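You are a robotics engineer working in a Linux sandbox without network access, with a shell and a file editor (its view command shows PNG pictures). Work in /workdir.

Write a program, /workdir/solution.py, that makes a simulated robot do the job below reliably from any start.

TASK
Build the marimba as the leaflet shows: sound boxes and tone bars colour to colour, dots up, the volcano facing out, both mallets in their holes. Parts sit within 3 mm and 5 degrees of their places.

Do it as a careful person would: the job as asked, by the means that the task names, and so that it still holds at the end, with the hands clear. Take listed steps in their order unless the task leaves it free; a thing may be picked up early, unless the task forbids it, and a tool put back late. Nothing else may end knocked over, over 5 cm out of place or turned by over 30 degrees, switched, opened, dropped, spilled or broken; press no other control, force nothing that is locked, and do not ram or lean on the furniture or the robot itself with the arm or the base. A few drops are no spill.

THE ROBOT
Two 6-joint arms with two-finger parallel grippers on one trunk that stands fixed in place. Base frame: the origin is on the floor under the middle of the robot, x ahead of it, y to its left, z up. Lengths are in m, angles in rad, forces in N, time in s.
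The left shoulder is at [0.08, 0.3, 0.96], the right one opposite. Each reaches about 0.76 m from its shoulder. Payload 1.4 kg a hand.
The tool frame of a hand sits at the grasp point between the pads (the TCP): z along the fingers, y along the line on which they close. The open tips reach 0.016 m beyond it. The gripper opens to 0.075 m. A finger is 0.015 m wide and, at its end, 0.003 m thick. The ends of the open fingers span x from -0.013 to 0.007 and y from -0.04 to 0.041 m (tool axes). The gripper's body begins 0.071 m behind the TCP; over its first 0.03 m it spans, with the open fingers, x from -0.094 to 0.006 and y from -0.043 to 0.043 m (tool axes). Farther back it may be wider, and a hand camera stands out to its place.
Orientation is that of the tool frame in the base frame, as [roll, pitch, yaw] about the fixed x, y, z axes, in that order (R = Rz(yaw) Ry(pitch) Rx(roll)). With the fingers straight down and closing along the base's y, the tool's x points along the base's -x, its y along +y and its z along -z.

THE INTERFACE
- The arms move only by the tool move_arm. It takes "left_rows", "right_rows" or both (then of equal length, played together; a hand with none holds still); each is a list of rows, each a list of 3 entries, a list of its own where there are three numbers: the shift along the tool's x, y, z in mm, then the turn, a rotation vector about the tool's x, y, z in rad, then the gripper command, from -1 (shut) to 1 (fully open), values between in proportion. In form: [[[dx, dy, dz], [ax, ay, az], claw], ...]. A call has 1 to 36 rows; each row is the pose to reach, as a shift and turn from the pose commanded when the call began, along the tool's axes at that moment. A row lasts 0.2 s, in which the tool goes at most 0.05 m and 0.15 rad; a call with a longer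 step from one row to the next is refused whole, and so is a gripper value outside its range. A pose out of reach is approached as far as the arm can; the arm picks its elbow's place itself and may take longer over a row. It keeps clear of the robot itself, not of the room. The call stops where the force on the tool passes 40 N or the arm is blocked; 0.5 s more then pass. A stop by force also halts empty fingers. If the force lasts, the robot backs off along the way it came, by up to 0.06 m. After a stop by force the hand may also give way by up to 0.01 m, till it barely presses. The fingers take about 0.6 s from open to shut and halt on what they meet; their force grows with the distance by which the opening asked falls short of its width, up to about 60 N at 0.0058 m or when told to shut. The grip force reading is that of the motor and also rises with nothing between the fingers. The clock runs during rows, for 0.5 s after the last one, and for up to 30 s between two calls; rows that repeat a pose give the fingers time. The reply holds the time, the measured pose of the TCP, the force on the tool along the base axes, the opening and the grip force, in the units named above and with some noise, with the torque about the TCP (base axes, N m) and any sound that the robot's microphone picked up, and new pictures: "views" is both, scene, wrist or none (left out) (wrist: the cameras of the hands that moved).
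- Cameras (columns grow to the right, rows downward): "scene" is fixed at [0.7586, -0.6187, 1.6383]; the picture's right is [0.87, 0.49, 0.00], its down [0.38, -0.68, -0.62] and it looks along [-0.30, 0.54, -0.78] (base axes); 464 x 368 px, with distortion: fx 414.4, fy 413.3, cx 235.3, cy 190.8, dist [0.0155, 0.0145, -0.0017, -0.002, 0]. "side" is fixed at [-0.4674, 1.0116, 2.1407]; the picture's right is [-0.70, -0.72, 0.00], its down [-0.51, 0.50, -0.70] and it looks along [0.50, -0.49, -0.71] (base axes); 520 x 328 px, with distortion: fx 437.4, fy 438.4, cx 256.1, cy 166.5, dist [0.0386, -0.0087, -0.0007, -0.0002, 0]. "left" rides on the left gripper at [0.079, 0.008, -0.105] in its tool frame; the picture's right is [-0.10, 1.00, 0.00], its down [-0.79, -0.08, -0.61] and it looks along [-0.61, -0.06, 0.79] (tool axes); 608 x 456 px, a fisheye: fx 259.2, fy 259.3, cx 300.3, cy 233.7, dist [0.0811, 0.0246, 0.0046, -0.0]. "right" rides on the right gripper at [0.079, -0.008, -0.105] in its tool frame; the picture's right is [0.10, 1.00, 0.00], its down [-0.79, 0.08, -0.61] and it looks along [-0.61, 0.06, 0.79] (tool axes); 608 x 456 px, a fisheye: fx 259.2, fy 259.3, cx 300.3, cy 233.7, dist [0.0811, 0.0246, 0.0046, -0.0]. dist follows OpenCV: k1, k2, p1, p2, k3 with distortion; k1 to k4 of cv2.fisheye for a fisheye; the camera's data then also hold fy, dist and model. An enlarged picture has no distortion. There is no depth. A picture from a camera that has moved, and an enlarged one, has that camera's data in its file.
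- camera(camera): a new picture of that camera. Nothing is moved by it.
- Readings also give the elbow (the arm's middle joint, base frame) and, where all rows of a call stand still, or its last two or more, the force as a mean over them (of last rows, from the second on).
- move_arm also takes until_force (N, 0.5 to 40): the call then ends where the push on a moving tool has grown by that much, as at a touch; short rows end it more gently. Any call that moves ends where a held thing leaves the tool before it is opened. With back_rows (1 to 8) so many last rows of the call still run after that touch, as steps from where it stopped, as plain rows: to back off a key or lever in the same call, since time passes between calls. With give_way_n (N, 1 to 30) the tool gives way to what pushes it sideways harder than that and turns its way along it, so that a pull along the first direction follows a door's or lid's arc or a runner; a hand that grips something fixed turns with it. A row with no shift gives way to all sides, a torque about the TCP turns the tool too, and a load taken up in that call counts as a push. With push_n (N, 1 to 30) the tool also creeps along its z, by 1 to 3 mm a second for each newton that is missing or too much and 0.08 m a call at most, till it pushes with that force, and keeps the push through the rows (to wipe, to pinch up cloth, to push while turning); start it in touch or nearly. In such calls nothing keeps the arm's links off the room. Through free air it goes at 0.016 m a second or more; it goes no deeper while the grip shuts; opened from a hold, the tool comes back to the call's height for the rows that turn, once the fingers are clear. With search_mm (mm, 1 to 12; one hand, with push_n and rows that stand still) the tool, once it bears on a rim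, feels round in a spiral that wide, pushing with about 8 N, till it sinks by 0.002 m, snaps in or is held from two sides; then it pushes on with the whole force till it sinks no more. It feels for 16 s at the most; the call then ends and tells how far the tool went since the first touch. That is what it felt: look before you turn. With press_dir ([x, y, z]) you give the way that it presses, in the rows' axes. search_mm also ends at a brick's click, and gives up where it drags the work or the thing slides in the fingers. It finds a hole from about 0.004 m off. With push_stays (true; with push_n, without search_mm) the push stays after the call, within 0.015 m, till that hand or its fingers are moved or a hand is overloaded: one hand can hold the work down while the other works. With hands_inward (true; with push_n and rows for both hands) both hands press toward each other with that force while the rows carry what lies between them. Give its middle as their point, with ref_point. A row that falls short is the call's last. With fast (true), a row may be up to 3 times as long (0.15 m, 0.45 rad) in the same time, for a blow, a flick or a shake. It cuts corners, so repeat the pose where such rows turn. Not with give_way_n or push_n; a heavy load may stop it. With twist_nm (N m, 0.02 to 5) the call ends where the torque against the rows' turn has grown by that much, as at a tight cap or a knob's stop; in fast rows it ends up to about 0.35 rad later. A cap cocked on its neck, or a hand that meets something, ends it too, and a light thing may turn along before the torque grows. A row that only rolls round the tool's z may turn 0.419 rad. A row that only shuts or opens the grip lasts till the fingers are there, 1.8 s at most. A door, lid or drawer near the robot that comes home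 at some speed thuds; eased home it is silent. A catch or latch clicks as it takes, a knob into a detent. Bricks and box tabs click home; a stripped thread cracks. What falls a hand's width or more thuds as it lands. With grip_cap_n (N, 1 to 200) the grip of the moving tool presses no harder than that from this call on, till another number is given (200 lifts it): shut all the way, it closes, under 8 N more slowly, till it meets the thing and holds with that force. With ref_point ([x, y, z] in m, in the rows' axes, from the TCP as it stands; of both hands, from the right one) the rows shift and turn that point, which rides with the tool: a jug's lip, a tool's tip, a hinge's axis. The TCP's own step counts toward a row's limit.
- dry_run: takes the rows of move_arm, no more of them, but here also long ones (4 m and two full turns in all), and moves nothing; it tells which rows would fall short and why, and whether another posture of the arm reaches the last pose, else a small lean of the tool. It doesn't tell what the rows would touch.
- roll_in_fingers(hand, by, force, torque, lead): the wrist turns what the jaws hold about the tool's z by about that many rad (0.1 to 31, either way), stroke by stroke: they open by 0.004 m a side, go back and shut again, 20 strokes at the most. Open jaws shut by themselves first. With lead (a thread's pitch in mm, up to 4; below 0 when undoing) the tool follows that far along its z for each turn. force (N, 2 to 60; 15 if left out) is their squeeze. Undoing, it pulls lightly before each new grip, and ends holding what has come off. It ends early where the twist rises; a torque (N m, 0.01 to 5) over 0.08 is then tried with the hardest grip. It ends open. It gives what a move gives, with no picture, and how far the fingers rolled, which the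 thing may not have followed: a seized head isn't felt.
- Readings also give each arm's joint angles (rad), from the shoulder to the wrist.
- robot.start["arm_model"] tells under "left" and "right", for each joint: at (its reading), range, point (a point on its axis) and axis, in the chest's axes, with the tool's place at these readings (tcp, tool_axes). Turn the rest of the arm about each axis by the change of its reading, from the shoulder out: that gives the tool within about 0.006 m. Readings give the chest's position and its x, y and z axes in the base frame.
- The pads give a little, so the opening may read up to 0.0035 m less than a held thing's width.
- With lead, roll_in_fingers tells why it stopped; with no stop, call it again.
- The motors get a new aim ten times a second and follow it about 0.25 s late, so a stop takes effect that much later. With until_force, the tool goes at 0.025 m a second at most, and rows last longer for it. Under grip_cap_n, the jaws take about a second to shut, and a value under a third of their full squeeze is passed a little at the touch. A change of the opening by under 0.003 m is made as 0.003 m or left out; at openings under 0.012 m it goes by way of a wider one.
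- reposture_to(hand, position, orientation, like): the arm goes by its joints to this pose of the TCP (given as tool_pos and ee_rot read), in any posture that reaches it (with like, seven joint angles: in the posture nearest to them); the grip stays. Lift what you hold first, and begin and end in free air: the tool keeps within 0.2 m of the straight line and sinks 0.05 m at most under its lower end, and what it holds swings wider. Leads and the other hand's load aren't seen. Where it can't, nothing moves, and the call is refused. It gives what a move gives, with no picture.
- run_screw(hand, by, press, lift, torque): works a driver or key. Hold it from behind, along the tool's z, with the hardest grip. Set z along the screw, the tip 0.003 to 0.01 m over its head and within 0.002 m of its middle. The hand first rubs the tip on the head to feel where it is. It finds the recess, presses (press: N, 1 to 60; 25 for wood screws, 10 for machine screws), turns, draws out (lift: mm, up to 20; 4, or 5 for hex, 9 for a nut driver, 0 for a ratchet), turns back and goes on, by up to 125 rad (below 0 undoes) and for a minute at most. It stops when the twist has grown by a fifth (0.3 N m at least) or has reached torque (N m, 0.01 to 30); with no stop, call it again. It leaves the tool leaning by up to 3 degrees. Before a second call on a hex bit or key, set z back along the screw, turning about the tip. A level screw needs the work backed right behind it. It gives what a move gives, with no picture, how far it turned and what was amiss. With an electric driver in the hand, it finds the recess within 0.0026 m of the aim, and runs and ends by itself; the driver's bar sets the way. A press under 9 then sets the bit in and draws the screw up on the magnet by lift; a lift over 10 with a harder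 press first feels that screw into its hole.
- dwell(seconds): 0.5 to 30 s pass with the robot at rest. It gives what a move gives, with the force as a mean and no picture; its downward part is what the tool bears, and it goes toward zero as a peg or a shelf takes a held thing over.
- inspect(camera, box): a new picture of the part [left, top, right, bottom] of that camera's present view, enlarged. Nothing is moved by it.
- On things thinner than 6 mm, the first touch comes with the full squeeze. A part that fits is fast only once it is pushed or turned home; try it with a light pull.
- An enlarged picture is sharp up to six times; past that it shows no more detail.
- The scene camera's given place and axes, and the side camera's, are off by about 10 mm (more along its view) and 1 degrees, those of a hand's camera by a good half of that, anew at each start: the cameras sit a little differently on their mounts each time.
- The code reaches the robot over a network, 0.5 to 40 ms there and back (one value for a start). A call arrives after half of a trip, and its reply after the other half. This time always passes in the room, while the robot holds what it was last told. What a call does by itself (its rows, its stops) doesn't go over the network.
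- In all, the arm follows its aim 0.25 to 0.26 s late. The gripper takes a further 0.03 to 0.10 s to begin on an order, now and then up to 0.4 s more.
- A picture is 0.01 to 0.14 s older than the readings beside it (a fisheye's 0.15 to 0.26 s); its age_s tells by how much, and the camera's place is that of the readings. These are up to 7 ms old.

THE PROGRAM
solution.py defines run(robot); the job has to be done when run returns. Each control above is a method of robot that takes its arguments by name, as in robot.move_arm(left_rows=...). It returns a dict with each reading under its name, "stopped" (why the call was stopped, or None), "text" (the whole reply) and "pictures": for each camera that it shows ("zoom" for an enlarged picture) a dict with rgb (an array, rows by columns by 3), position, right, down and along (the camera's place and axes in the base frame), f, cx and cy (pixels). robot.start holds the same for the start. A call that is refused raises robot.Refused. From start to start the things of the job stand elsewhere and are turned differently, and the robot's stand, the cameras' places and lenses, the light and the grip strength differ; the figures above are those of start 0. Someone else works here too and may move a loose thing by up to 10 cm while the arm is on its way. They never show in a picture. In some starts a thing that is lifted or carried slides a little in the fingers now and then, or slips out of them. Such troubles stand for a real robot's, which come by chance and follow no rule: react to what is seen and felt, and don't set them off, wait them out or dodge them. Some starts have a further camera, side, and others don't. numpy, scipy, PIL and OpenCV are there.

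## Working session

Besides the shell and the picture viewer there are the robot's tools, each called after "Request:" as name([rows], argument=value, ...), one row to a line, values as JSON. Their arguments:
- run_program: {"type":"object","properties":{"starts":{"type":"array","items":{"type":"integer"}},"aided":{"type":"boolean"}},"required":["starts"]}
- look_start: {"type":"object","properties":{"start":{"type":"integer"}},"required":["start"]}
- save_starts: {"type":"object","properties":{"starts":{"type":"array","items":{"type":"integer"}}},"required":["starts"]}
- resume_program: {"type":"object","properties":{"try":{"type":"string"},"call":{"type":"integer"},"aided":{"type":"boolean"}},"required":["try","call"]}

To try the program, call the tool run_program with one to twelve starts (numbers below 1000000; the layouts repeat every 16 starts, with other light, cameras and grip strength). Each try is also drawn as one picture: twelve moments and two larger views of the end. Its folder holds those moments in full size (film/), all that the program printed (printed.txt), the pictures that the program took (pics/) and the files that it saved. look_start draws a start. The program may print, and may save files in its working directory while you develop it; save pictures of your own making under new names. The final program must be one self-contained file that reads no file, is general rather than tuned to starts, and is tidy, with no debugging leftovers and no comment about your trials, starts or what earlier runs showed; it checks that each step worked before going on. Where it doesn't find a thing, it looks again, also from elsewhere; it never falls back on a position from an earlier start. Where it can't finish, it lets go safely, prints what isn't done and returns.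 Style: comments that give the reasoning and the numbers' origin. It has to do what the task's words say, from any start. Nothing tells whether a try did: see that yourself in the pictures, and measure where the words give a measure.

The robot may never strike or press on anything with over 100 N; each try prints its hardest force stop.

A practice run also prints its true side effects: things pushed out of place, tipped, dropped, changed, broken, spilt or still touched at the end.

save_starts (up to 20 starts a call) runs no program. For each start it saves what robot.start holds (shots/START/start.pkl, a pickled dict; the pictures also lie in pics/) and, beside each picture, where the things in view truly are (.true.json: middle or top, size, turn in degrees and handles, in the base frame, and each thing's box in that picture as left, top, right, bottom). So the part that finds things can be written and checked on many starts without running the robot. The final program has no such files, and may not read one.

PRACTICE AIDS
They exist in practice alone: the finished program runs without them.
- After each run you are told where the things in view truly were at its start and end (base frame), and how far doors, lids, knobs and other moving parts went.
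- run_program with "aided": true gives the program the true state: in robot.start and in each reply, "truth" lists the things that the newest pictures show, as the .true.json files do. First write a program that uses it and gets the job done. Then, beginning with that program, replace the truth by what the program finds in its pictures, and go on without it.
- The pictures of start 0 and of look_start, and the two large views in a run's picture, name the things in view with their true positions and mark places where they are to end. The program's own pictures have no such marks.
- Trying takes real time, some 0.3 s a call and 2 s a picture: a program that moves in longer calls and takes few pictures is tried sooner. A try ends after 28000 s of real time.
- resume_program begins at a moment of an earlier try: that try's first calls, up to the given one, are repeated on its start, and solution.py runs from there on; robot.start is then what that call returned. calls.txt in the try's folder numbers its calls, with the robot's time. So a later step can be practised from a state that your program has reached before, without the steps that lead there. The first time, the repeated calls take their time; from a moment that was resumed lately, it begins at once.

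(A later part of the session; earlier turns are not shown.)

Request:
run_program(starts=[32,33,35,36,44,45,46,47])

```text
start 32: the program ran to its end; ended at 2187 s after 1144 calls; force stops 0; side effects: mar board is still touched; picture: runs/020_start32/film.png
truly, at the start (base frame, m): marimba frame middle [0.568, 0.109, 0.82], turned -90.0 degrees; red sound box middle [0.442, 0.026, 0.754], turned -82.0 degrees; red dotted tone bar middle [0.632, 0.498, 0.746], turned -11.0 degrees; orange sound box middle [0.445, 0.205, 0.758], turned -176.0 degrees; orange dotted tone bar middle [0.48, -0.294, 0.746], turned 5.0 degrees; yellow sound box middle [0.441, -0.065, 0.77], turned -86.0 degrees; yellow dotted tone bar middle [0.329, 0.492, 0.746], turned -3.0 degrees; green sound box middle [0.375, 0.285, 0.797], turned -90.0 degrees; green dotted tone bar middle [0.425, -0.272, 0.746], turned -1.0 degrees; teal sound box middle [0.707, 0.22, 0.754], turned -13.0 degrees; teal dotted tone bar middle [0.48, 0.519, 0.746], turned 7.0 degrees; blue sound box middle [0.633, -0.202, 0.754], turned 55.0 degrees; blue dotted tone bar middle [0.539, -0.33, 0.746], turned 178.0 degrees; purple sound box middle [0.319, 0.344, 0.754], turned -98.0 degrees; purple dotted tone bar middle [0.367, -0.362, 0.746], turned 0.0 degrees; pink sound box middle [0.375, 0.085, 0.783], turned -90.0 degrees
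truly, at the end (base frame, m): marimba frame middle [0.571, 0.014, 0.82], turned -88.0 degrees; red sound box middle [0.568, 0.186, 0.818], turned -88.0 degrees; red dotted tone bar middle [0.624, 0.499, 0.746], turned -16.0 degrees; orange sound box middle [0.57, 0.141, 0.821], turned 92.0 degrees; orange dotted tone bar middle [0.48, -0.294, 0.746], turned 5.0 degrees; yellow sound box middle [0.571, 0.094, 0.825], turned -88.0 degrees; yellow dotted tone bar middle [0.329, 0.492, 0.746], turned -3.0 degrees; green sound box middle [0.572, 0.049, 0.828], turned -88.0 degrees; green dotted tone bar middle [0.425, -0.272, 0.746], turned -1.0 degrees; teal sound box middle [0.573, 0.003, 0.832], turned -88.0 degrees; teal dotted tone bar middle [0.48, 0.519, 0.746], turned 7.0 degrees; blue sound box middle [0.575, -0.043, 0.835], turned 92.0 degrees; blue dotted tone bar middle [0.539, -0.33, 0.746], turned 178.0 degrees; purple sound box middle [0.576, -0.089, 0.839], turned 92.0 degrees; purple dotted tone bar middle [0.367, -0.362, 0.746], turned 0.0 degrees; pink sound box middle [0.578, -0.135, 0.842], turned -88.0 degrees
CAPPED, seated 8
1144 calls, real 4452s, in robot 3478s, cpu 850s, 351MB

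start 33: the program ran to its end; ended at 1006 s after 626 calls; force stops 0; side effects: mar box4 on the floor; picture: runs/020_start33/film.png
truly, at the start (base frame, m): marimba frame middle [0.468, -0.041, 0.82], turned -90.0 degrees; red sound box middle [0.359, -0.105, 0.768], turned -67.0 degrees; red dotted tone bar middle [0.455, 0.32, 0.746], turned -178.0 degrees; orange sound box middle [0.275, 0.035, 0.804], turned -90.0 degrees; orange dotted tone bar middle [0.394, -0.403, 0.746], turned 9.0 degrees; yellow sound box middle [0.338, -0.275, 0.754], turned 74.0 degrees; yellow dotted tone bar middle [0.254, 0.359, 0.746], turned 0.0 degrees; green sound box middle [0.211, 0.163, 0.758], turned 0.0 degrees; green dotted tone bar middle [0.3, -0.444, 0.746], turned 170.0 degrees; teal sound box middle [0.384, 0.301, 0.754], turned -121.0 degrees; teal dotted tone bar middle [0.656, 0.076, 0.746], turned 156.0 degrees; blue sound box middle [0.633, -0.076, 0.754], turned 173.0 degrees; blue dotted tone bar middle [0.532, -0.408, 0.746], turned -114.0 degrees; purple sound box middle [0.216, -0.044, 0.779], turned -116.0 degrees; purple dotted tone bar middle [0.228, -0.467, 0.746], turned 4.0 degrees; pink sound box middle [0.345, -0.043, 0.754], turned 42.0 degrees
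truly, at the end (base frame, m): marimba frame middle [0.468, -0.041, 0.82], turned -90.0 degrees; red sound box middle [0.47, 0.131, 0.818], turned -90.0 degrees; red dotted tone bar middle [0.455, 0.32, 0.746], turned -178.0 degrees; orange sound box middle [0.469, 0.086, 0.821], turned 90.0 degrees; orange dotted tone bar middle [0.394, -0.403, 0.746], turned 9.0 degrees; yellow sound box middle [0.469, 0.039, 0.825], turned -90.0 degrees; yellow dotted tone bar middle [0.254, 0.359, 0.746], turned 0.0 degrees; green sound box middle [-0.22, 0.737, 0.02], turned 92.0 degrees; green dotted tone bar middle [0.3, -0.444, 0.746], turned 170.0 degrees; teal sound box middle [0.384, 0.301, 0.754], turned -121.0 degrees; teal dotted tone bar middle [0.656, 0.076, 0.746], turned 156.0 degrees; blue sound box middle [0.633, -0.076, 0.754], turned 173.0 degrees; blue dotted tone bar middle [0.532, -0.408, 0.746], turned -114.0 degrees; purple sound box middle [0.216, -0.044, 0.779], turned -116.0 degrees; purple dotted tone bar middle [0.228, -0.467, 0.746], turned 4.0 degrees; pink sound box middle [0.346, -0.043, 0.754], turned 42.0 degrees
Not fitted: green box, teal box, blue box, purple box, pink box, panel, red bar, orange bar, yellow bar, green bar, teal bar, blue bar, purple bar, pink bar, first mallet, second mallet.
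626 calls, real 1989s, in robot 1756s, cpu 125s, 365MB

start 35: the program ran to its end; ended at 940 s after 613 calls; force stops 0; side effects: mar board is still touched; picture: runs/020_start35/film.png
truly, at the start (base frame, m): marimba frame middle [0.52, 0.101, 0.82], turned -90.0 degrees; red sound box middle [0.266, 0.24, 0.754], turned -94.0 degrees; red dotted tone bar middle [0.687, 0.306, 0.746], turned -1.0 degrees; orange sound box middle [0.269, 0.139, 0.797], turned 24.0 degrees; orange dotted tone bar middle [0.439, -0.272, 0.746], turned 6.0 degrees; yellow sound box middle [0.266, -0.087, 0.758], turned -10.0 degrees; yellow dotted tone bar middle [0.284, 0.512, 0.746], turned -1.0 degrees; green sound box middle [0.391, 0.311, 0.754], turned 70.0 degrees; green dotted tone bar middle [0.371, -0.23, 0.746], turned -7.0 degrees; teal sound box middle [0.257, 0.065, 0.754], turned 87.0 degrees; teal dotted tone bar middle [0.459, 0.482, 0.746], turned -9.0 degrees; blue sound box middle [0.388, -0.003, 0.754], turned 60.0 degrees; blue dotted tone bar middle [0.579, -0.346, 0.746], turned -48.0 degrees; purple sound box middle [0.391, 0.133, 0.754], turned -96.0 degrees; purple dotted tone bar middle [0.283, -0.225, 0.746], turned -2.0 degrees; pink sound box middle [0.344, 0.393, 0.758], turned 47.0 degrees
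truly, at the end (base frame, m): marimba frame middle [0.52, 0.101, 0.82], turned -90.0 degrees; red sound box middle [0.522, 0.273, 0.818], turned 92.0 degrees; red dotted tone bar middle [0.687, 0.306, 0.746], turned -1.0 degrees; orange sound box middle [0.521, 0.227, 0.821], turned 91.0 degrees; orange dotted tone bar middle [0.439, -0.272, 0.746], turned 6.0 degrees; yellow sound box middle [0.522, 0.181, 0.825], turned 91.0 degrees; yellow dotted tone bar middle [0.284, 0.512, 0.746], turned -1.0 degrees; green sound box middle [0.522, 0.135, 0.828], turned 90.0 degrees; green dotted tone bar middle [0.363, -0.271, 0.746], turned -10.0 degrees; teal sound box middle [0.522, 0.09, 0.832], turned -90.0 degrees; teal dotted tone bar middle [0.459, 0.482, 0.746], turned -9.0 degrees; blue sound box middle [0.522, 0.044, 0.835], turned -89.0 degrees; blue dotted tone bar middle [0.579, -0.346, 0.746], turned -48.0 degrees; purple sound box middle [0.523, -0.003, 0.839], turned 90.0 degrees; purple dotted tone bar middle [0.283, -0.225, 0.746], turned -2.0 degrees; pink sound box middle [0.523, -0.049, 0.842], turned -90.0 degrees
Not fitted: panel, red bar, orange bar, yellow bar, green bar, teal bar, blue bar, purple bar, pink bar, first mallet, second mallet.
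613 calls, real 2064s, in robot 1830s, cpu 125s, 359MB

start 36: the program ran to its end; ended at 1980 s after 1302 calls; force stops 0; side effects: none; picture: runs/020_start36/film.png
truly, at the start (base frame, m): marimba frame middle [0.568, 0.059, 0.82], turned -90.0 degrees; red sound box middle [0.613, -0.23, 0.754], turned -154.0 degrees; red dotted tone bar middle [0.559, 0.437, 0.746], turned -5.0 degrees; orange sound box middle [0.308, 0.299, 0.754], turned -122.0 degrees; orange dotted tone bar middle [0.489, -0.36, 0.746], turned 8.0 degrees; yellow sound box middle [0.311, -0.106, 0.754], turned 104.0 degrees; yellow dotted tone bar middle [0.354, 0.458, 0.746], turned 1.0 degrees; green sound box middle [0.795, 0.25, 0.754], turned -139.0 degrees; green dotted tone bar middle [0.416, -0.329, 0.746], turned -5.0 degrees; teal sound box middle [0.31, 0.135, 0.754], turned -105.0 degrees; teal dotted tone bar middle [0.489, 0.424, 0.746], turned -3.0 degrees; blue sound box middle [0.3, 0.013, 0.754], turned 76.0 degrees; blue dotted tone bar middle [0.624, -0.325, 0.746], turned -80.0 degrees; purple sound box middle [0.439, 0.037, 0.754], turned -87.0 degrees; purple dotted tone bar middle [0.353, -0.354, 0.746], turned -173.0 degrees; pink sound box middle [0.375, 0.035, 0.783], turned -90.0 degrees
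truly, at the end (base frame, m): marimba frame middle [0.566, 0.055, 0.82], turned -91.0 degrees; red sound box middle [0.57, 0.227, 0.818], turned 90.0 degrees; red dotted tone bar middle [0.57, 0.228, 0.89], turned -91.0 degrees; orange sound box middle [0.569, 0.181, 0.821], turned 89.0 degrees; orange dotted tone bar middle [0.569, 0.182, 0.89], turned 89.0 degrees; yellow sound box middle [0.569, 0.135, 0.825], turned -91.0 degrees; yellow dotted tone bar middle [0.568, 0.135, 0.89], turned -92.0 degrees; green sound box middle [0.569, 0.089, 0.828], turned 89.0 degrees; green dotted tone bar middle [0.568, 0.09, 0.89], turned 89.0 degrees; teal sound box middle [0.568, 0.043, 0.832], turned 89.0 degrees; teal dotted tone bar middle [0.567, 0.043, 0.89], turned -92.0 degrees; blue sound box middle [0.568, -0.003, 0.835], turned 89.0 degrees; blue dotted tone bar middle [0.567, -0.004, 0.89], turned -91.0 degrees; purple sound box middle [0.567, -0.049, 0.839], turned -91.0 degrees; purple dotted tone bar middle [0.567, -0.049, 0.89], turned -92.0 degrees; pink sound box middle [0.566, -0.095, 0.842], turned -91.0 degrees
The marimba is built.
1302 calls, real 4302s, in robot 3919s, cpu 270s, 579MB

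start 44: the program ran to its end; ended at 1633 s after 1004 calls; force stops 0; side effects: none; picture: runs/020_start44/film.png
truly, at the start (base frame, m): marimba frame middle [0.518, -0.041, 0.82], turned -90.0 degrees; red sound box middle [0.268, -0.134, 0.754], turned 106.0 degrees; red dotted tone bar middle [0.476, 0.323, 0.746], turned 175.0 degrees; orange sound box middle [0.681, 0.11, 0.754], turned 22.0 degrees; orange dotted tone bar middle [0.43, -0.393, 0.746], turned -1.0 degrees; yellow sound box middle [0.571, -0.341, 0.754], turned -53.0 degrees; yellow dotted tone bar middle [0.287, 0.297, 0.746], turned 6.0 degrees; green sound box middle [0.27, 0.115, 0.754], turned -104.0 degrees; green dotted tone bar middle [0.365, -0.402, 0.746], turned -5.0 degrees; teal sound box middle [0.258, -0.284, 0.754], turned -85.0 degrees; teal dotted tone bar middle [0.418, 0.394, 0.746], turned 179.0 degrees; blue sound box middle [0.507, -0.363, 0.754], turned 152.0 degrees; blue dotted tone bar middle [0.587, -0.5, 0.746], turned -168.0 degrees; purple sound box middle [0.382, 0.214, 0.754], turned -31.0 degrees; purple dotted tone bar middle [0.293, -0.444, 0.746], turned 11.0 degrees; pink sound box middle [0.337, -0.075, 0.783], turned -93.0 degrees
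truly, at the end (base frame, m): marimba frame middle [0.518, -0.041, 0.82], turned -90.0 degrees; red sound box middle [0.52, 0.13, 0.818], turned -91.0 degrees; red dotted tone bar middle [0.519, 0.13, 0.89], turned -90.0 degrees; orange sound box middle [0.519, 0.085, 0.821], turned -90.0 degrees; orange dotted tone bar middle [0.519, 0.085, 0.89], turned 90.0 degrees; yellow sound box middle [0.519, 0.038, 0.825], turned 90.0 degrees; yellow dotted tone bar middle [0.52, 0.039, 0.89], turned 90.0 degrees; green sound box middle [0.521, -0.008, 0.828], turned -90.0 degrees; green dotted tone bar middle [0.52, -0.008, 0.89], turned 90.0 degrees; teal sound box middle [0.52, -0.053, 0.832], turned 90.0 degrees; teal dotted tone bar middle [0.52, -0.053, 0.89], turned 90.0 degrees; blue sound box middle [0.519, -0.1, 0.835], turned -90.0 degrees; blue dotted tone bar middle [0.519, -0.1, 0.89], turned -90.0 degrees; purple sound box middle [0.52, -0.146, 0.839], turned 90.0 degrees; purple dotted tone bar middle [0.519, -0.146, 0.89], turned 90.0 degrees; pink sound box middle [0.519, -0.192, 0.842], turned -90.0 degrees
The marimba is built.
1004 calls, real 3454s, in robot 3135s, cpu 220s, 600MB

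start 45: the program ran to its end; ended at 977 s after 593 calls; force stops 0; side effects: none; picture: runs/020_start45/film.png
truly, at the start (base frame, m): marimba frame middle [0.618, 0.009, 0.82], turned -90.0 degrees; red sound box middle [0.425, -0.065, 0.808], turned -90.0 degrees; red dotted tone bar middle [0.621, 0.376, 0.746], turned -4.0 degrees; orange sound box middle [0.364, -0.047, 0.758], turned 7.0 degrees; orange dotted tone bar middle [0.537, -0.408, 0.746], turned 0.0 degrees; yellow sound box middle [0.425, -0.165, 0.801], turned -90.0 degrees; yellow dotted tone bar middle [0.399, 0.409, 0.746], turned -178.0 degrees; green sound box middle [0.542, 0.3, 0.754], turned -127.0 degrees; green dotted tone bar middle [0.472, -0.392, 0.746], turned 8.0 degrees; teal sound box middle [0.482, -0.235, 0.758], turned 168.0 degrees; teal dotted tone bar middle [0.56, 0.457, 0.746], turned -172.0 degrees; blue sound box middle [0.487, 0.004, 0.754], turned 90.0 degrees; blue dotted tone bar middle [0.661, -0.456, 0.746], turned -162.0 degrees; purple sound box middle [0.776, 0.086, 0.754], turned -89.0 degrees; purple dotted tone bar middle [0.39, -0.355, 0.746], turned 170.0 degrees; pink sound box middle [0.499, -0.095, 0.754], turned -51.0 degrees
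truly, at the end (base frame, m): marimba frame middle [0.618, 0.009, 0.82], turned -90.0 degrees; red sound box middle [0.62, 0.18, 0.818], turned -90.0 degrees; red dotted tone bar middle [0.621, 0.376, 0.746], turned -4.0 degrees; orange sound box middle [0.62, 0.134, 0.821], turned 90.0 degrees; orange dotted tone bar middle [0.537, -0.408, 0.746], turned 0.0 degrees; yellow sound box middle [0.62, 0.089, 0.825], turned -90.0 degrees; yellow dotted tone bar middle [0.399, 0.409, 0.746], turned -178.0 degrees; green sound box middle [0.62, 0.042, 0.828], turned -89.0 degrees; green dotted tone bar middle [0.472, -0.392, 0.746], turned 8.0 degrees; teal sound box middle [0.62, -0.003, 0.832], turned -90.0 degrees; teal dotted tone bar middle [0.56, 0.457, 0.746], turned -172.0 degrees; blue sound box middle [0.62, -0.05, 0.835], turned -90.0 degrees; blue dotted tone bar middle [0.661, -0.456, 0.746], turned -162.0 degrees; purple sound box middle [0.776, 0.086, 0.754], turned -89.0 degrees; purple dotted tone bar middle [0.39, -0.355, 0.746], turned 170.0 degrees; pink sound box middle [0.619, -0.142, 0.842], turned 90.0 degrees
Not fitted: purple box, panel, red bar, orange bar, yellow bar, green bar, teal bar, blue bar, purple bar, pink bar, first mallet, second mallet.
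593 calls, real 2269s, in robot 1777s, cpu 370s, 378MB

start 46: the program ran to its end; ended at 1744 s after 1066 calls; force stops 0; side effects: none; picture: runs/020_start46/film.png
truly, at the start (base frame, m): marimba frame middle [0.468, 0.009, 0.82], turned -90.0 degrees; red sound box middle [0.275, -0.065, 0.808], turned -90.0 degrees; red dotted tone bar middle [0.448, 0.385, 0.746], turned 177.0 degrees; orange sound box middle [0.219, 0.182, 0.759], turned -4.0 degrees; orange dotted tone bar middle [0.38, -0.406, 0.746], turned -7.0 degrees; yellow sound box middle [0.337, 0.076, 0.768], turned 103.0 degrees; yellow dotted tone bar middle [0.32, 0.455, 0.746], turned -8.0 degrees; green sound box middle [0.345, -0.085, 0.754], turned -91.0 degrees; green dotted tone bar middle [0.316, -0.381, 0.746], turned 3.0 degrees; teal sound box middle [0.214, 0.042, 0.754], turned -99.0 degrees; teal dotted tone bar middle [0.38, 0.382, 0.746], turned -1.0 degrees; blue sound box middle [0.275, -0.115, 0.79], turned -90.0 degrees; blue dotted tone bar middle [0.523, -0.327, 0.746], turned 19.0 degrees; purple sound box middle [0.345, 0.232, 0.765], turned -11.0 degrees; purple dotted tone bar middle [0.237, -0.38, 0.746], turned -154.0 degrees; pink sound box middle [0.339, 0.026, 0.754], turned -69.0 degrees
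truly, at the end (base frame, m): marimba frame middle [0.561, 0.05, 0.82], turned -78.0 degrees; red sound box middle [0.525, 0.218, 0.818], turned -78.0 degrees; red dotted tone bar middle [0.527, 0.218, 0.89], turned -78.0 degrees; orange sound box middle [0.536, 0.172, 0.821], turned -78.0 degrees; orange dotted tone bar middle [0.535, 0.174, 0.89], turned -78.0 degrees; yellow sound box middle [0.546, 0.128, 0.825], turned 102.0 degrees; yellow dotted tone bar middle [0.546, 0.128, 0.89], turned -78.0 degrees; green sound box middle [0.555, 0.083, 0.828], turned -78.0 degrees; green dotted tone bar middle [0.555, 0.083, 0.89], turned 102.0 degrees; teal sound box middle [0.565, 0.039, 0.832], turned 102.0 degrees; teal dotted tone bar middle [0.564, 0.039, 0.89], turned -78.0 degrees; blue sound box middle [0.575, -0.006, 0.835], turned -78.0 degrees; blue dotted tone bar middle [0.575, -0.007, 0.89], turned 102.0 degrees; purple sound box middle [0.585, -0.052, 0.839], turned 102.0 degrees; purple dotted tone bar middle [0.584, -0.051, 0.89], turned -78.0 degrees; pink sound box middle [0.595, -0.097, 0.842], turned 102.0 degrees
The marimba is built.
1066 calls, real 3733s, in robot 3252s, cpu 366s, 541MB

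start 47: the program ran to its end; ended at 1971 s after 1229 calls; force stops 1, the hardest at 40 N; side effects: mar mallet1 is still touched; picture: runs/020_start47/film.png
truly, at the start (base frame, m): marimba frame middle [0.468, 0.059, 0.82], turned -90.0 degrees; red sound box middle [0.275, -0.015, 0.808], turned -90.0 degrees; red dotted tone bar middle [0.479, 0.456, 0.746], turned 24.0 degrees; orange sound box middle [0.341, 0.289, 0.754], turned 84.0 degrees; orange dotted tone bar middle [0.523, -0.407, 0.746], turned -72.0 degrees; yellow sound box middle [0.353, -0.236, 0.754], turned -70.0 degrees; yellow dotted tone bar middle [0.322, 0.472, 0.746], turned -179.0 degrees; green sound box middle [0.213, 0.134, 0.754], turned 88.0 degrees; green dotted tone bar middle [0.287, -0.316, 0.746], turned 4.0 degrees; teal sound box middle [0.338, -0.022, 0.754], turned 66.0 degrees; teal dotted tone bar middle [0.371, 0.46, 0.746], turned 0.0 degrees; blue sound box middle [0.202, -0.166, 0.754], turned -79.0 degrees; blue dotted tone bar middle [0.538, -0.288, 0.746], turned -89.0 degrees; purple sound box middle [0.277, 0.329, 0.754], turned 139.0 degrees; purple dotted tone bar middle [0.219, -0.304, 0.746], turned -172.0 degrees; pink sound box middle [0.216, 0.064, 0.775], turned -83.0 degrees
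truly, at the end (base frame, m): marimba frame middle [0.56, 0.035, 0.82], turned -93.0 degrees; red sound box middle [0.57, 0.206, 0.818], turned 87.0 degrees; red dotted tone bar middle [0.57, 0.206, 0.89], turned -92.0 degrees; orange sound box middle [0.568, 0.16, 0.821], turned -93.0 degrees; orange dotted tone bar middle [0.569, 0.16, 0.89], turned -92.0 degrees; yellow sound box middle [0.566, 0.115, 0.825], turned -92.0 degrees; yellow dotted tone bar middle [0.567, 0.114, 0.89], turned 89.0 degrees; green sound box middle [0.564, 0.068, 0.828], turned -93.0 degrees; green dotted tone bar middle [0.565, 0.068, 0.89], turned -92.0 degrees; teal sound box middle [0.562, 0.022, 0.832], turned -93.0 degrees; teal dotted tone bar middle [0.563, 0.023, 0.89], turned -91.0 degrees; blue sound box middle [0.559, -0.023, 0.835], turned 87.0 degrees; blue dotted tone bar middle [0.561, -0.023, 0.89], turned -91.0 degrees; purple sound box middle [0.557, -0.069, 0.839], turned 87.0 degrees; purple dotted tone bar middle [0.559, -0.069, 0.89], turned -91.0 degrees; pink sound box middle [0.555, -0.115, 0.842], turned -93.0 degrees
CAPPED, seated 18
1229 calls, real 4186s, in robot 3785s, cpu 300s, 714MB
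```

```bash
cd /workdir; for s in 32 33 35 36 44 45 46 47; do echo "== $s"; grep END runs/020_start$s/log.txt | cut -c1-1500; grep SETBACK runs/020_start$s/log.txt | cut -c1-120; done
```

```text
== 32
[1144 t2187 r4452] END | yellowB R4.0h H p0.3 | redB R7.0h H p1.8 | greenB L4.1hh H H p0.3 | drag orangeB L(1,68) | drag orangeB L(1,52) | drag orangeB L(1,106) !263 | drag orangeB L(-2,128) !290 | drag orangeB L(-1,26) | drag orangeB L(-1,52) !330 | drag orangeB L(-1,38) !349 | push orangeB L(4,26) | drag orangeB L(-35,79) | orangeB L4.4hh H H p0.4 | blueB R2.2h H p0.3 | pinkB R0.5 p0.4 | push purpleB R(-5,26) | purpleB L2.3h H p0.7 | push frame L(-97,43) !614 | push frame L(-97,43) !640 | push frame L(-97,43) !663 | push frame L(-64,-22) !685 | RAKE secondM L0.7 | push* tealB L(5,86) | push* tealB L(-26,2) | push* tealB L(-7,68) | push* tealB L(-17,19) | push* tealB L(-24,-9) lay | tealB L3.8h H p1.0 | push frame L(3,-68) | drag stand L(-16,35) !895 | drag stand L(-16,35) !913 | push stand L(-23,-64) | push frame L(21,-47) | push stand L(-13,-85) | drag panel L(-28,62) !997 | drag panel L(-21,47) !1017 | drag panel L(-21,47) | drag panel L(-22,47) | drag stand L(-28,26) !1077 | push stand L(38,35) !1081 | drag stand L(-28,26) !1095 | push stand L(28,26) | push stand L(-25,-46) | panel L6.1hh H !1144
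[263 t429 r1017] SETBACK the orange box hardly moved
[290 t467 r1093] SETBACK the orange box hardly moved
[330 t511 r1181] SETBACK the orange box hardly moved
[349 t535 r1227] SETBACK the orange box hardly moved
[614 t961 r2095] SETBACK the frame isn't where it should be
[640 t1034 r2232] SETBACK the frame hardly moved
[663 t1090 r2339] SETBACK the frame hardly moved
[685 t1146 r2441] SETBACK the frame hardly moved
[895 t1512 r3135] SETBACK the stand hardly moved
[913 t1562 r3237] SETBACK the stand hardly moved
[997 t1769 r3602] SETBACK the panel hardly moved
[1017 t1816 r3695] SETBACK the panel hardly moved
[1077 t1972 r4020] SETBACK the stand hardly moved
[1081 t2006 r4092] SETBACK the stand isn't where it should be
[1095 t2061 r4202] SETBACK the stand isn't quite where it was
[1144 t2187 r4452] SETBACK the right hand can't get at the panel
== 33
[626 t1006 r1989] END | redB R6.8hh H H p0.8 | orangeB L0.5 p0.3 | yellowB R2.6h H p0.3 | drag greenB L(3,106) | greenB L7.0h !213 | greenB L6.5h !227 !287 !335 !385 !433 !481 !529 !577 !625
[213 t377 r898] SETBACK from close by the green box lies otherwise
[227 t396 r929] SETBACK the left arm was stopped: stopped in row 10 (left hand): the held thing left the tool; the comma
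[287 t497 r1109] SETBACK the green box isn't in sight
[335 t569 r1237] SETBACK the green box isn't in sight
[385 t643 r1362] SETBACK the green box isn't in sight
[433 t714 r1476] SETBACK the green box isn't in sight
[481 t785 r1599] SETBACK the green box isn't in sight
[529 t857 r1724] SETBACK the green box isn't in sight
[577 t929 r1846] SETBACK the green box isn't in sight
[625 t1000 r1982] SETBACK the green box isn't in sight
== 35
[613 t940 r2064] END | redB R7.2h H p1.7 | orangeB L0.7 p0.6 | yellowB R4.2h H p0.5 | greenB L5.4hh H H p0.3 | tealB R3.6h H p0.3 | pinkB L3.2 p2.5 | drag purpleB L(2,128) | drag blueB R(19,-48) | drag blueB R(-2,-128) | blueB R3.2h H p0.6 | drag purpleB R(1,86) !481 | push purpleB L(20,48) | drag purpleB L(10,24) | purpleB L2.6h H p0.6 | panel L4.0hh H !588 !591 !594 !597 !600 !603 !606 !609 !612
[481 t748 r1652] SETBACK the purple box hardly moved
[588 t921 r1995] SETBACK the panel isn't where it should be
[591 t922 r2001] SETBACK there is no room to lay the panel down
[594 t924 r2008] SETBACK there is no room to lay the panel down
[597 t925 r2014] SETBACK there is no room to lay the panel down
[600 t927 r2021] SETBACK there is no room to lay the panel down
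[603 t928 r2029] SETBACK there is no room to lay the panel down
[606 t930 r2036] SETBACK there is no room to lay the panel down
[609 t931 r2042] SETBACK there is no room to lay the panel down
[612 t933 r2049] SETBACK there is no room to lay the panel down
== 36
[1302 t1980 r4302] END | redB R4.6h H p1.7 | orangeB L4.5hh H H p0.3 | yellowB L5.1hh H H p0.4 | RAKE secondM L0.7 | push* greenB L(-68,108) | push* greenB L(-47,-22) | push* greenB L(-2,26) lay | greenB L6.5hh H H p0.5 | tealB R4.6h H p0.5 | blueB L2.4h H p0.6 | pinkB R0.5 p0.4 | drag purpleB R(2,-106) | drag purpleB R(15,-35) | purpleB L4.5h H p0.6 !593 H H p0.7 | push stand L(45,27) | push stand L(54,42) | panel L3.0h H p0.6 | drag stand L(-38,-1) !740 | push stand L(-38,-0) !755 | drag stand L(-38,-1) !771 | push stand L(-38,-0) | push stand L(-28,-62) | redb L0.9 p0.1 | orangeb R2.9h H p0.7 | yellowb L0.9 p0.3 | greenb R3.1h H p0.7 | tealb L3.3 H H p0.5 | blueb R1.0 p0.3 | purpleb R1.1 p0.3 | pinkb L3.2h H p0.8 | firstM R0.5 p0.2 | secondM L0.8 p0.8 | greenb L1.3 p0.3
[593 t940 r2178] SETBACK the purple box can't be put in as it lies in the hand
[740 t1168 r2628] SETBACK the stand hardly moved
[755 t1189 r2663] SETBACK the stand hardly moved
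[771 t1205 r2694] SETBACK the stand hardly moved
== 44
[1004 t1633 r3454] END | redB L2.9 !68 | redB L5.8 p2.9 | yellowB R3.4h H p0.2 | greenB L3.0h H p0.3 | RAKE firstM L0.7 | push* orangeB L(-22,104) | push* orangeB L(-29,43) | push* orangeB L(27,26) lay | orangeB L3.1h H p0.7 !316 H H p0.7 | tealB L4.2h H p0.3 | blueB R2.9h H p1.4 | purpleB L3.7h H p0.3 | pinkB R0.4 p0.3 | panel L5.5hh H !565 H H p0.5 | redb L0.7 p0.1 | orangeb R3.2h H p0.3 | yellowb L1.0 p0.3 | greenb R1.1 p0.3 | tealb L1.6 p0.6 | blueb R0.9 p0.3 | purpleb R0.9 p0.3 | pinkb L3.3h H p0.8 | firstM L3.4h H p0.2 | secondM R0.4 p0.2
[68 t128 r322] SETBACK the left arm was stopped: stopped in row 7 (left hand): the held thing left the tool; the command
[316 t547 r1279] SETBACK the orange box can't be put in as it lies in the hand
[565 t943 r2155] SETBACK from close by the panel lies otherwise
== 45
[593 t977 r2269] END | redB L0.7 p0.4 | orangeB R3.9h H p0.6 | yellowB L1.4 p0.9 | greenB L3.1h H p0.8 | tealB R2.7h H p1.0 | drag pinkB R(0,-68) | drag pinkB R(-14,-35) | drag pinkB R(1,-128) !322 | drag blueB L(-1,106) | drag pinkB R(0,-38) | drag pinkB R(1,-128) | drag pinkB R(-18,-18) | drag pinkB R(0,-68) | pinkB R4.0hh H H p0.4 | drag blueB L(-1,86) | push rack R(-38,-0) | blueB L5.0h H p0.9 | push frame R(52,0) !592 !592 !592 !592 !592 !592 !592 !592 !592
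[322 t494 r1191] SETBACK the pink box hardly moved
[592 t940 r2046] SETBACK the frame hardly moved
[592 t940 r2069] SETBACK the purple box can't be reached
[592 t940 r2092] SETBACK the purple box can't be reached
[592 t940 r2116] SETBACK the purple box can't be reached
[592 t940 r2142] SETBACK the purple box can't be reached
[592 t940 r2171] SETBACK the purple box can't be reached
[592 t940 r2193] SETBACK the purple box can't be reached
[592 t940 r2216] SETBACK the purple box can't be reached
[592 t940 r2241] SETBACK the purple box can't be reached
== 46
[1066 t1744 r3733] END | redB L0.7 p0.4 | yellowB L5.9hh H H p0.3 | ASIDE blueB | greenB L5.5h H p0.9 | push rack R(26,-0) | orangeB R2.6h H p0.6 | tealB R3.5h H p0.4 | blueB L2.4 p1.7 | purpleB L3.3 p1.7 | drag pinkB L(1,86) !428 | push frame R(100,36) | pinkB R6.9hh H H p0.6 | panel L0.8 p0.3 | redb L0.7 p0.1 | orangeb R2.9h H p0.5 | yellowb L0.8 p0.3 | push rack L(-38,0) | greenb R2.9h H p0.3 | tealb L1.3 p0.5 | blueb R0.9 p0.1 | purpleb R3.0h H p0.7 | RAKE secondM L0.7 | push* pinkb L(-18,127) | push* pinkb L(-20,84) | push* pinkb L(-79,34) lay | pinkb L3.3h H p0.1 | firstM R0.9 p0.2 | secondM L0.9 p0.2
[428 t738 r1712] SETBACK the pink box hardly moved
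== 47
[1229 t1970 r4186] END | redB L0.5 p0.4 | orangeB L1.6 !82 | orangeB L1.6 !84 | orangeB L3.3 !86 | orangeB L6.3h H p0.9 | yellowB R2.5h H p0.3 | push rack L(52,0) | greenB L5.2h H p0.6 | purpleB L7.4hh H H p0.4 | pinkB R0.5 p0.3 | drag blueB R(33,-19) | blueB R4.3 H H p0.6 | drag tealB L(13,-50) | drag tealB R(-11,-85) !495 | drag tealB R(-11,-85) !517 | drag tealB R(-7,-52) | tealB R5.3h H p0.3 | push stand L(23,-12) | push stand L(14,-8) | panel L5.4hh !626 | panel L5.9hh H H p0.6 | redb L0.7 p0.1 !702 | redb L0.8 p0.1 | orangeb R3.3h !750 | orangeb R5.2hh H H p0.7 | yellowb L0.9 p0.5 | greenb R2.6 p1.0 | tealb L0.9 p0.3 !893 | tealb L1.1 p0.4 | blueb R0.9 p0.3 | purpleb R5.6h H p0.7 | pinkb L6.8h !1012 | push pinkb L(68,1) | pinkb L3.5h H p0.7 | firstM R0.5 p0.2 | secondM R0.8 !1120 !1123 p1.7 !1179 p2.9 !1217 H !1223 H !1229
[82 t149 r383] SETBACK from close by the orange box lies otherwise
[84 t151 r389] SETBACK from close by the orange box lies otherwise
[86 t153 r397] SETBACK from close by the orange box lies otherwise
[495 t825 r1850] SETBACK the teal box hardly moved
[517 t851 r1905] SETBACK the teal box hardly moved
[626 t1018 r2245] SETBACK the fingers don't get round the panel
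[702 t1156 r2497] SETBACK the left arm was stopped: stopped in row 5 (left hand): the held thing left the tool; the comm
[750 t1235 r2628] SETBACK the fingers don't get round the orange bar
[893 t1464 r3077] SETBACK the left arm was stopped: stopped in row 5 (left hand): the held thing left the tool; the comm
[1012 t1639 r3420] SETBACK from close by the pink bar lies otherwise
[1120 t1801 r3706] SETBACK the right arm was stopped: stopped in row 9 (right hand): the arm was blocked; the commanded 
[1123 t1805 r3712] SETBACK the right arm was stopped: stopped in row 8 (right hand): the arm was blocked; the commanded 
[1179 t1894 r3980] SETBACK the frame isn't where it should be
[1217 t1961 r4147] SETBACK the right arm was stopped: stopped in row 13 (right hand): the force on the tool passed its l
[1223 t1966 r4165] SETBACK the right arm was stopped: out of reach
[1229 t1970 r4186] SETBACK the right arm was stopped: out of reach
```

```bash
cd /workdir; awk -F'[][ ]' '$2>=180 && $2<=230' runs/020_start33/log.txt | cut -c1-220; cat dev/rl.py | head -30
```

```text
[183 t330 r807] look l 3 eye [ 0.1  0.1 -0.1 -0.5  0.5 -0.1] frame 0.80/1035 0.1; yellowB 0.82/222 0.2 
[183 t330 r807] lowered [-1.3 -1.  -1.1] zmax -1.1
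[188 t334 r817] look l 3 eye [-0.2 -0.1 -0.1 -1.   2.2  1. ] frame 0.83/1116 0.1; yellowB 0.83/245 1.0 
[188 t334 r817] put yellow box [-0.6  1.   0.2] 0.2deg
[188 t334 r820] search green box 4 391 11.7 1.026 0.0
[188 t334 r820] options [(11.7)]
[188 t334 r820] DO | drag greenB L(3,106)
[191 t347 r843] look l 2 eye [-0.9 -0.3 -0.2 -0.1  3.3 -0.4] frame 0.68/356 0.1; greenB 0.85/158 0.7 
[196 t354 r857] haul [-1.7  1.2 -1.8] [ 0.1  2.  -5. ]
[197 t355 r860] haul [-3.  -0.1 -0.9] [-0.2  2.2 -5. ]
[198 t357 r863] haul [-1.4  0.6 -0.1] [-0.6  2.1 -5. ]
[199 t358 r865] haul [ 0.  -1.1  1.8] [-0.8  2.2 -5. ]
[200 t359 r868] haul [-0.3 -1.6  1.7] [-0.8  2.1 -5. ]
[201 t361 r871] haul [-0.6 -0.8  1.8] [-0.8  1.8 -5. ]
[202 t362 r873] haul [-0.2  0.4  1.7] [-0.9  1.7 -5. ]
[203 t363 r876] haul [-0.3 -0.2  1.7] [-0.9  1.8 -5. ]
[204 t365 r878] haul [-0.2 -0.8  1.5] [-1.   1.8 -5. ]
[206 t367 r883] afresh left False
[210 t367 r888] look l 2 eye [-0.3 -0.7  0.  -2.2 -1.3 -1.3] frame 0.72/267 0.2; greenB 0.84/203 3.4 
[210 t367 r888] nudged green box went [ 4.6 75.4 -3.1] 2deg planned [ 2.2 84.3  0.4] -3deg
[210 t367 r888] DO | greenB L7.0h
[213 t377 r898] look l 1 eye [-0.3  0.1 -0.   0.7  1.9 -0.1] frame 0.39/32 0.1; greenB 0.82/155 1.0 
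[213 t377 r898] SETBACK from close by the green box lies otherwise
[213 t377 r899] DO | greenB L6.5h
[215 t379 r904] look l 1 eye [-0.  -0.1  0.2  1.  -0.3 -0.9] frame 0.30/27 0.1; greenB 0.82/157 0.5; purpleB 0.41/30 0.2 
[217 t382 r909] look l 1 eye [-0.4  0.1 -0.1  0.6  1.4  0.5] frame 0.37/25 0.0; greenB 0.83/155 0.3 
[221 t387 r915] dipped 0.3 16 12 7
[223 t390 r917] stepped [ 2.4 -1.6  0.9]
[224 t391 r919] reached green box miss 1.2 room 1.9 open 49 off(tool) [ 0.9 -0.5  0.4] q [0.14, 0.21, 2.64, 0.42, 1.13, -1.14]
[225 t392 r922] closed 37.0/36.8
[226 t395 r928] SOUND heard: thud
[227 t396 r929] afresh left False
[227 t396 r929] SETBACK the left arm was stopped: stopped in row 10 (left hand): the held thing left the tool; the commanded pose is now the measured one
from d2 import *
exec(open('/workdir/dev/dbg.py').read().replace('Arm.send=send',''),lib.__dict__)
lib.TRACE=lambda *a:0
np.set_printoptions(precision=2,suppress=True,linewidth=170)
def rundir(run): return glob.glob(f'/workdir/runs/{run}*')[0]
class Fake:
    Refused=Exception
    def __init__(s,run): s.run=run;s.queue=[]
    def inspect(s,camera,box): return {'pictures':{'zoom':load_pic(s.queue.pop(0))}}
def job_at(run,n=None):
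    f=sorted(glob.glob(rundir(run)+'/ck/*.pkl'));f=f[-1] if n is None else [x for x in f if int(x[-8:-4])<=n][-1]
    return lib.load_job(f,Fake(run))
def pic_files(run): return sorted(glob.glob(rundir(run)+'/pics/*zoom*.png'))
_keys={}
def look_at(run,n):
    "things and views of the look that ended at call n"
    T,V,G=pickle.load(open(rundir(run)+f'/looks/{n:04d}.pkl','rb'));SHP=lib.shape_names();things={k:Thing(k,SHP[k],t) for k,t in T.items()};views=[]
    keys=_keys.setdefault(run,{})
    for cam,VT,f,c,R,O,key in V:
        if key not in keys:
            for f in sorted(pic_files(run),key=lambda f:abs(int(os.path.basename(f).split('_')[0])-n)):
                if f not in keys.values(): keys[cv2.imread(f)[::40,::40].sum()]=f
                if key in keys: break
        v=View(load_pic(keys[key]),cam,None,G[cam]);v.T=VT;v.riders=[Thing('robot',s,t) for s,t in zip(LINKS,R)];v.others=[Thing('robot',s,t) for s,t in zip(LINKS*2,O)];views.append(v)
    return things,views
def looks_of(run): return [int(f[-8:-4]) for f in sorted(glob.glob(rundir(run)+'/looks/*.pkl'))]
def show(run,ns,out='/workdir/v/s.png',H=400,names=None,raw=False):
    rows=[]
    for n in ns:
        n=min(looks_of(run),key=lambda k:abs(k-n));things,views=look_at(run,n);sc=list(things.values());so=[t for t in sc if t.name not in('table','trunk','leaflet') and (not names or t.name in names)];ims=[]
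```

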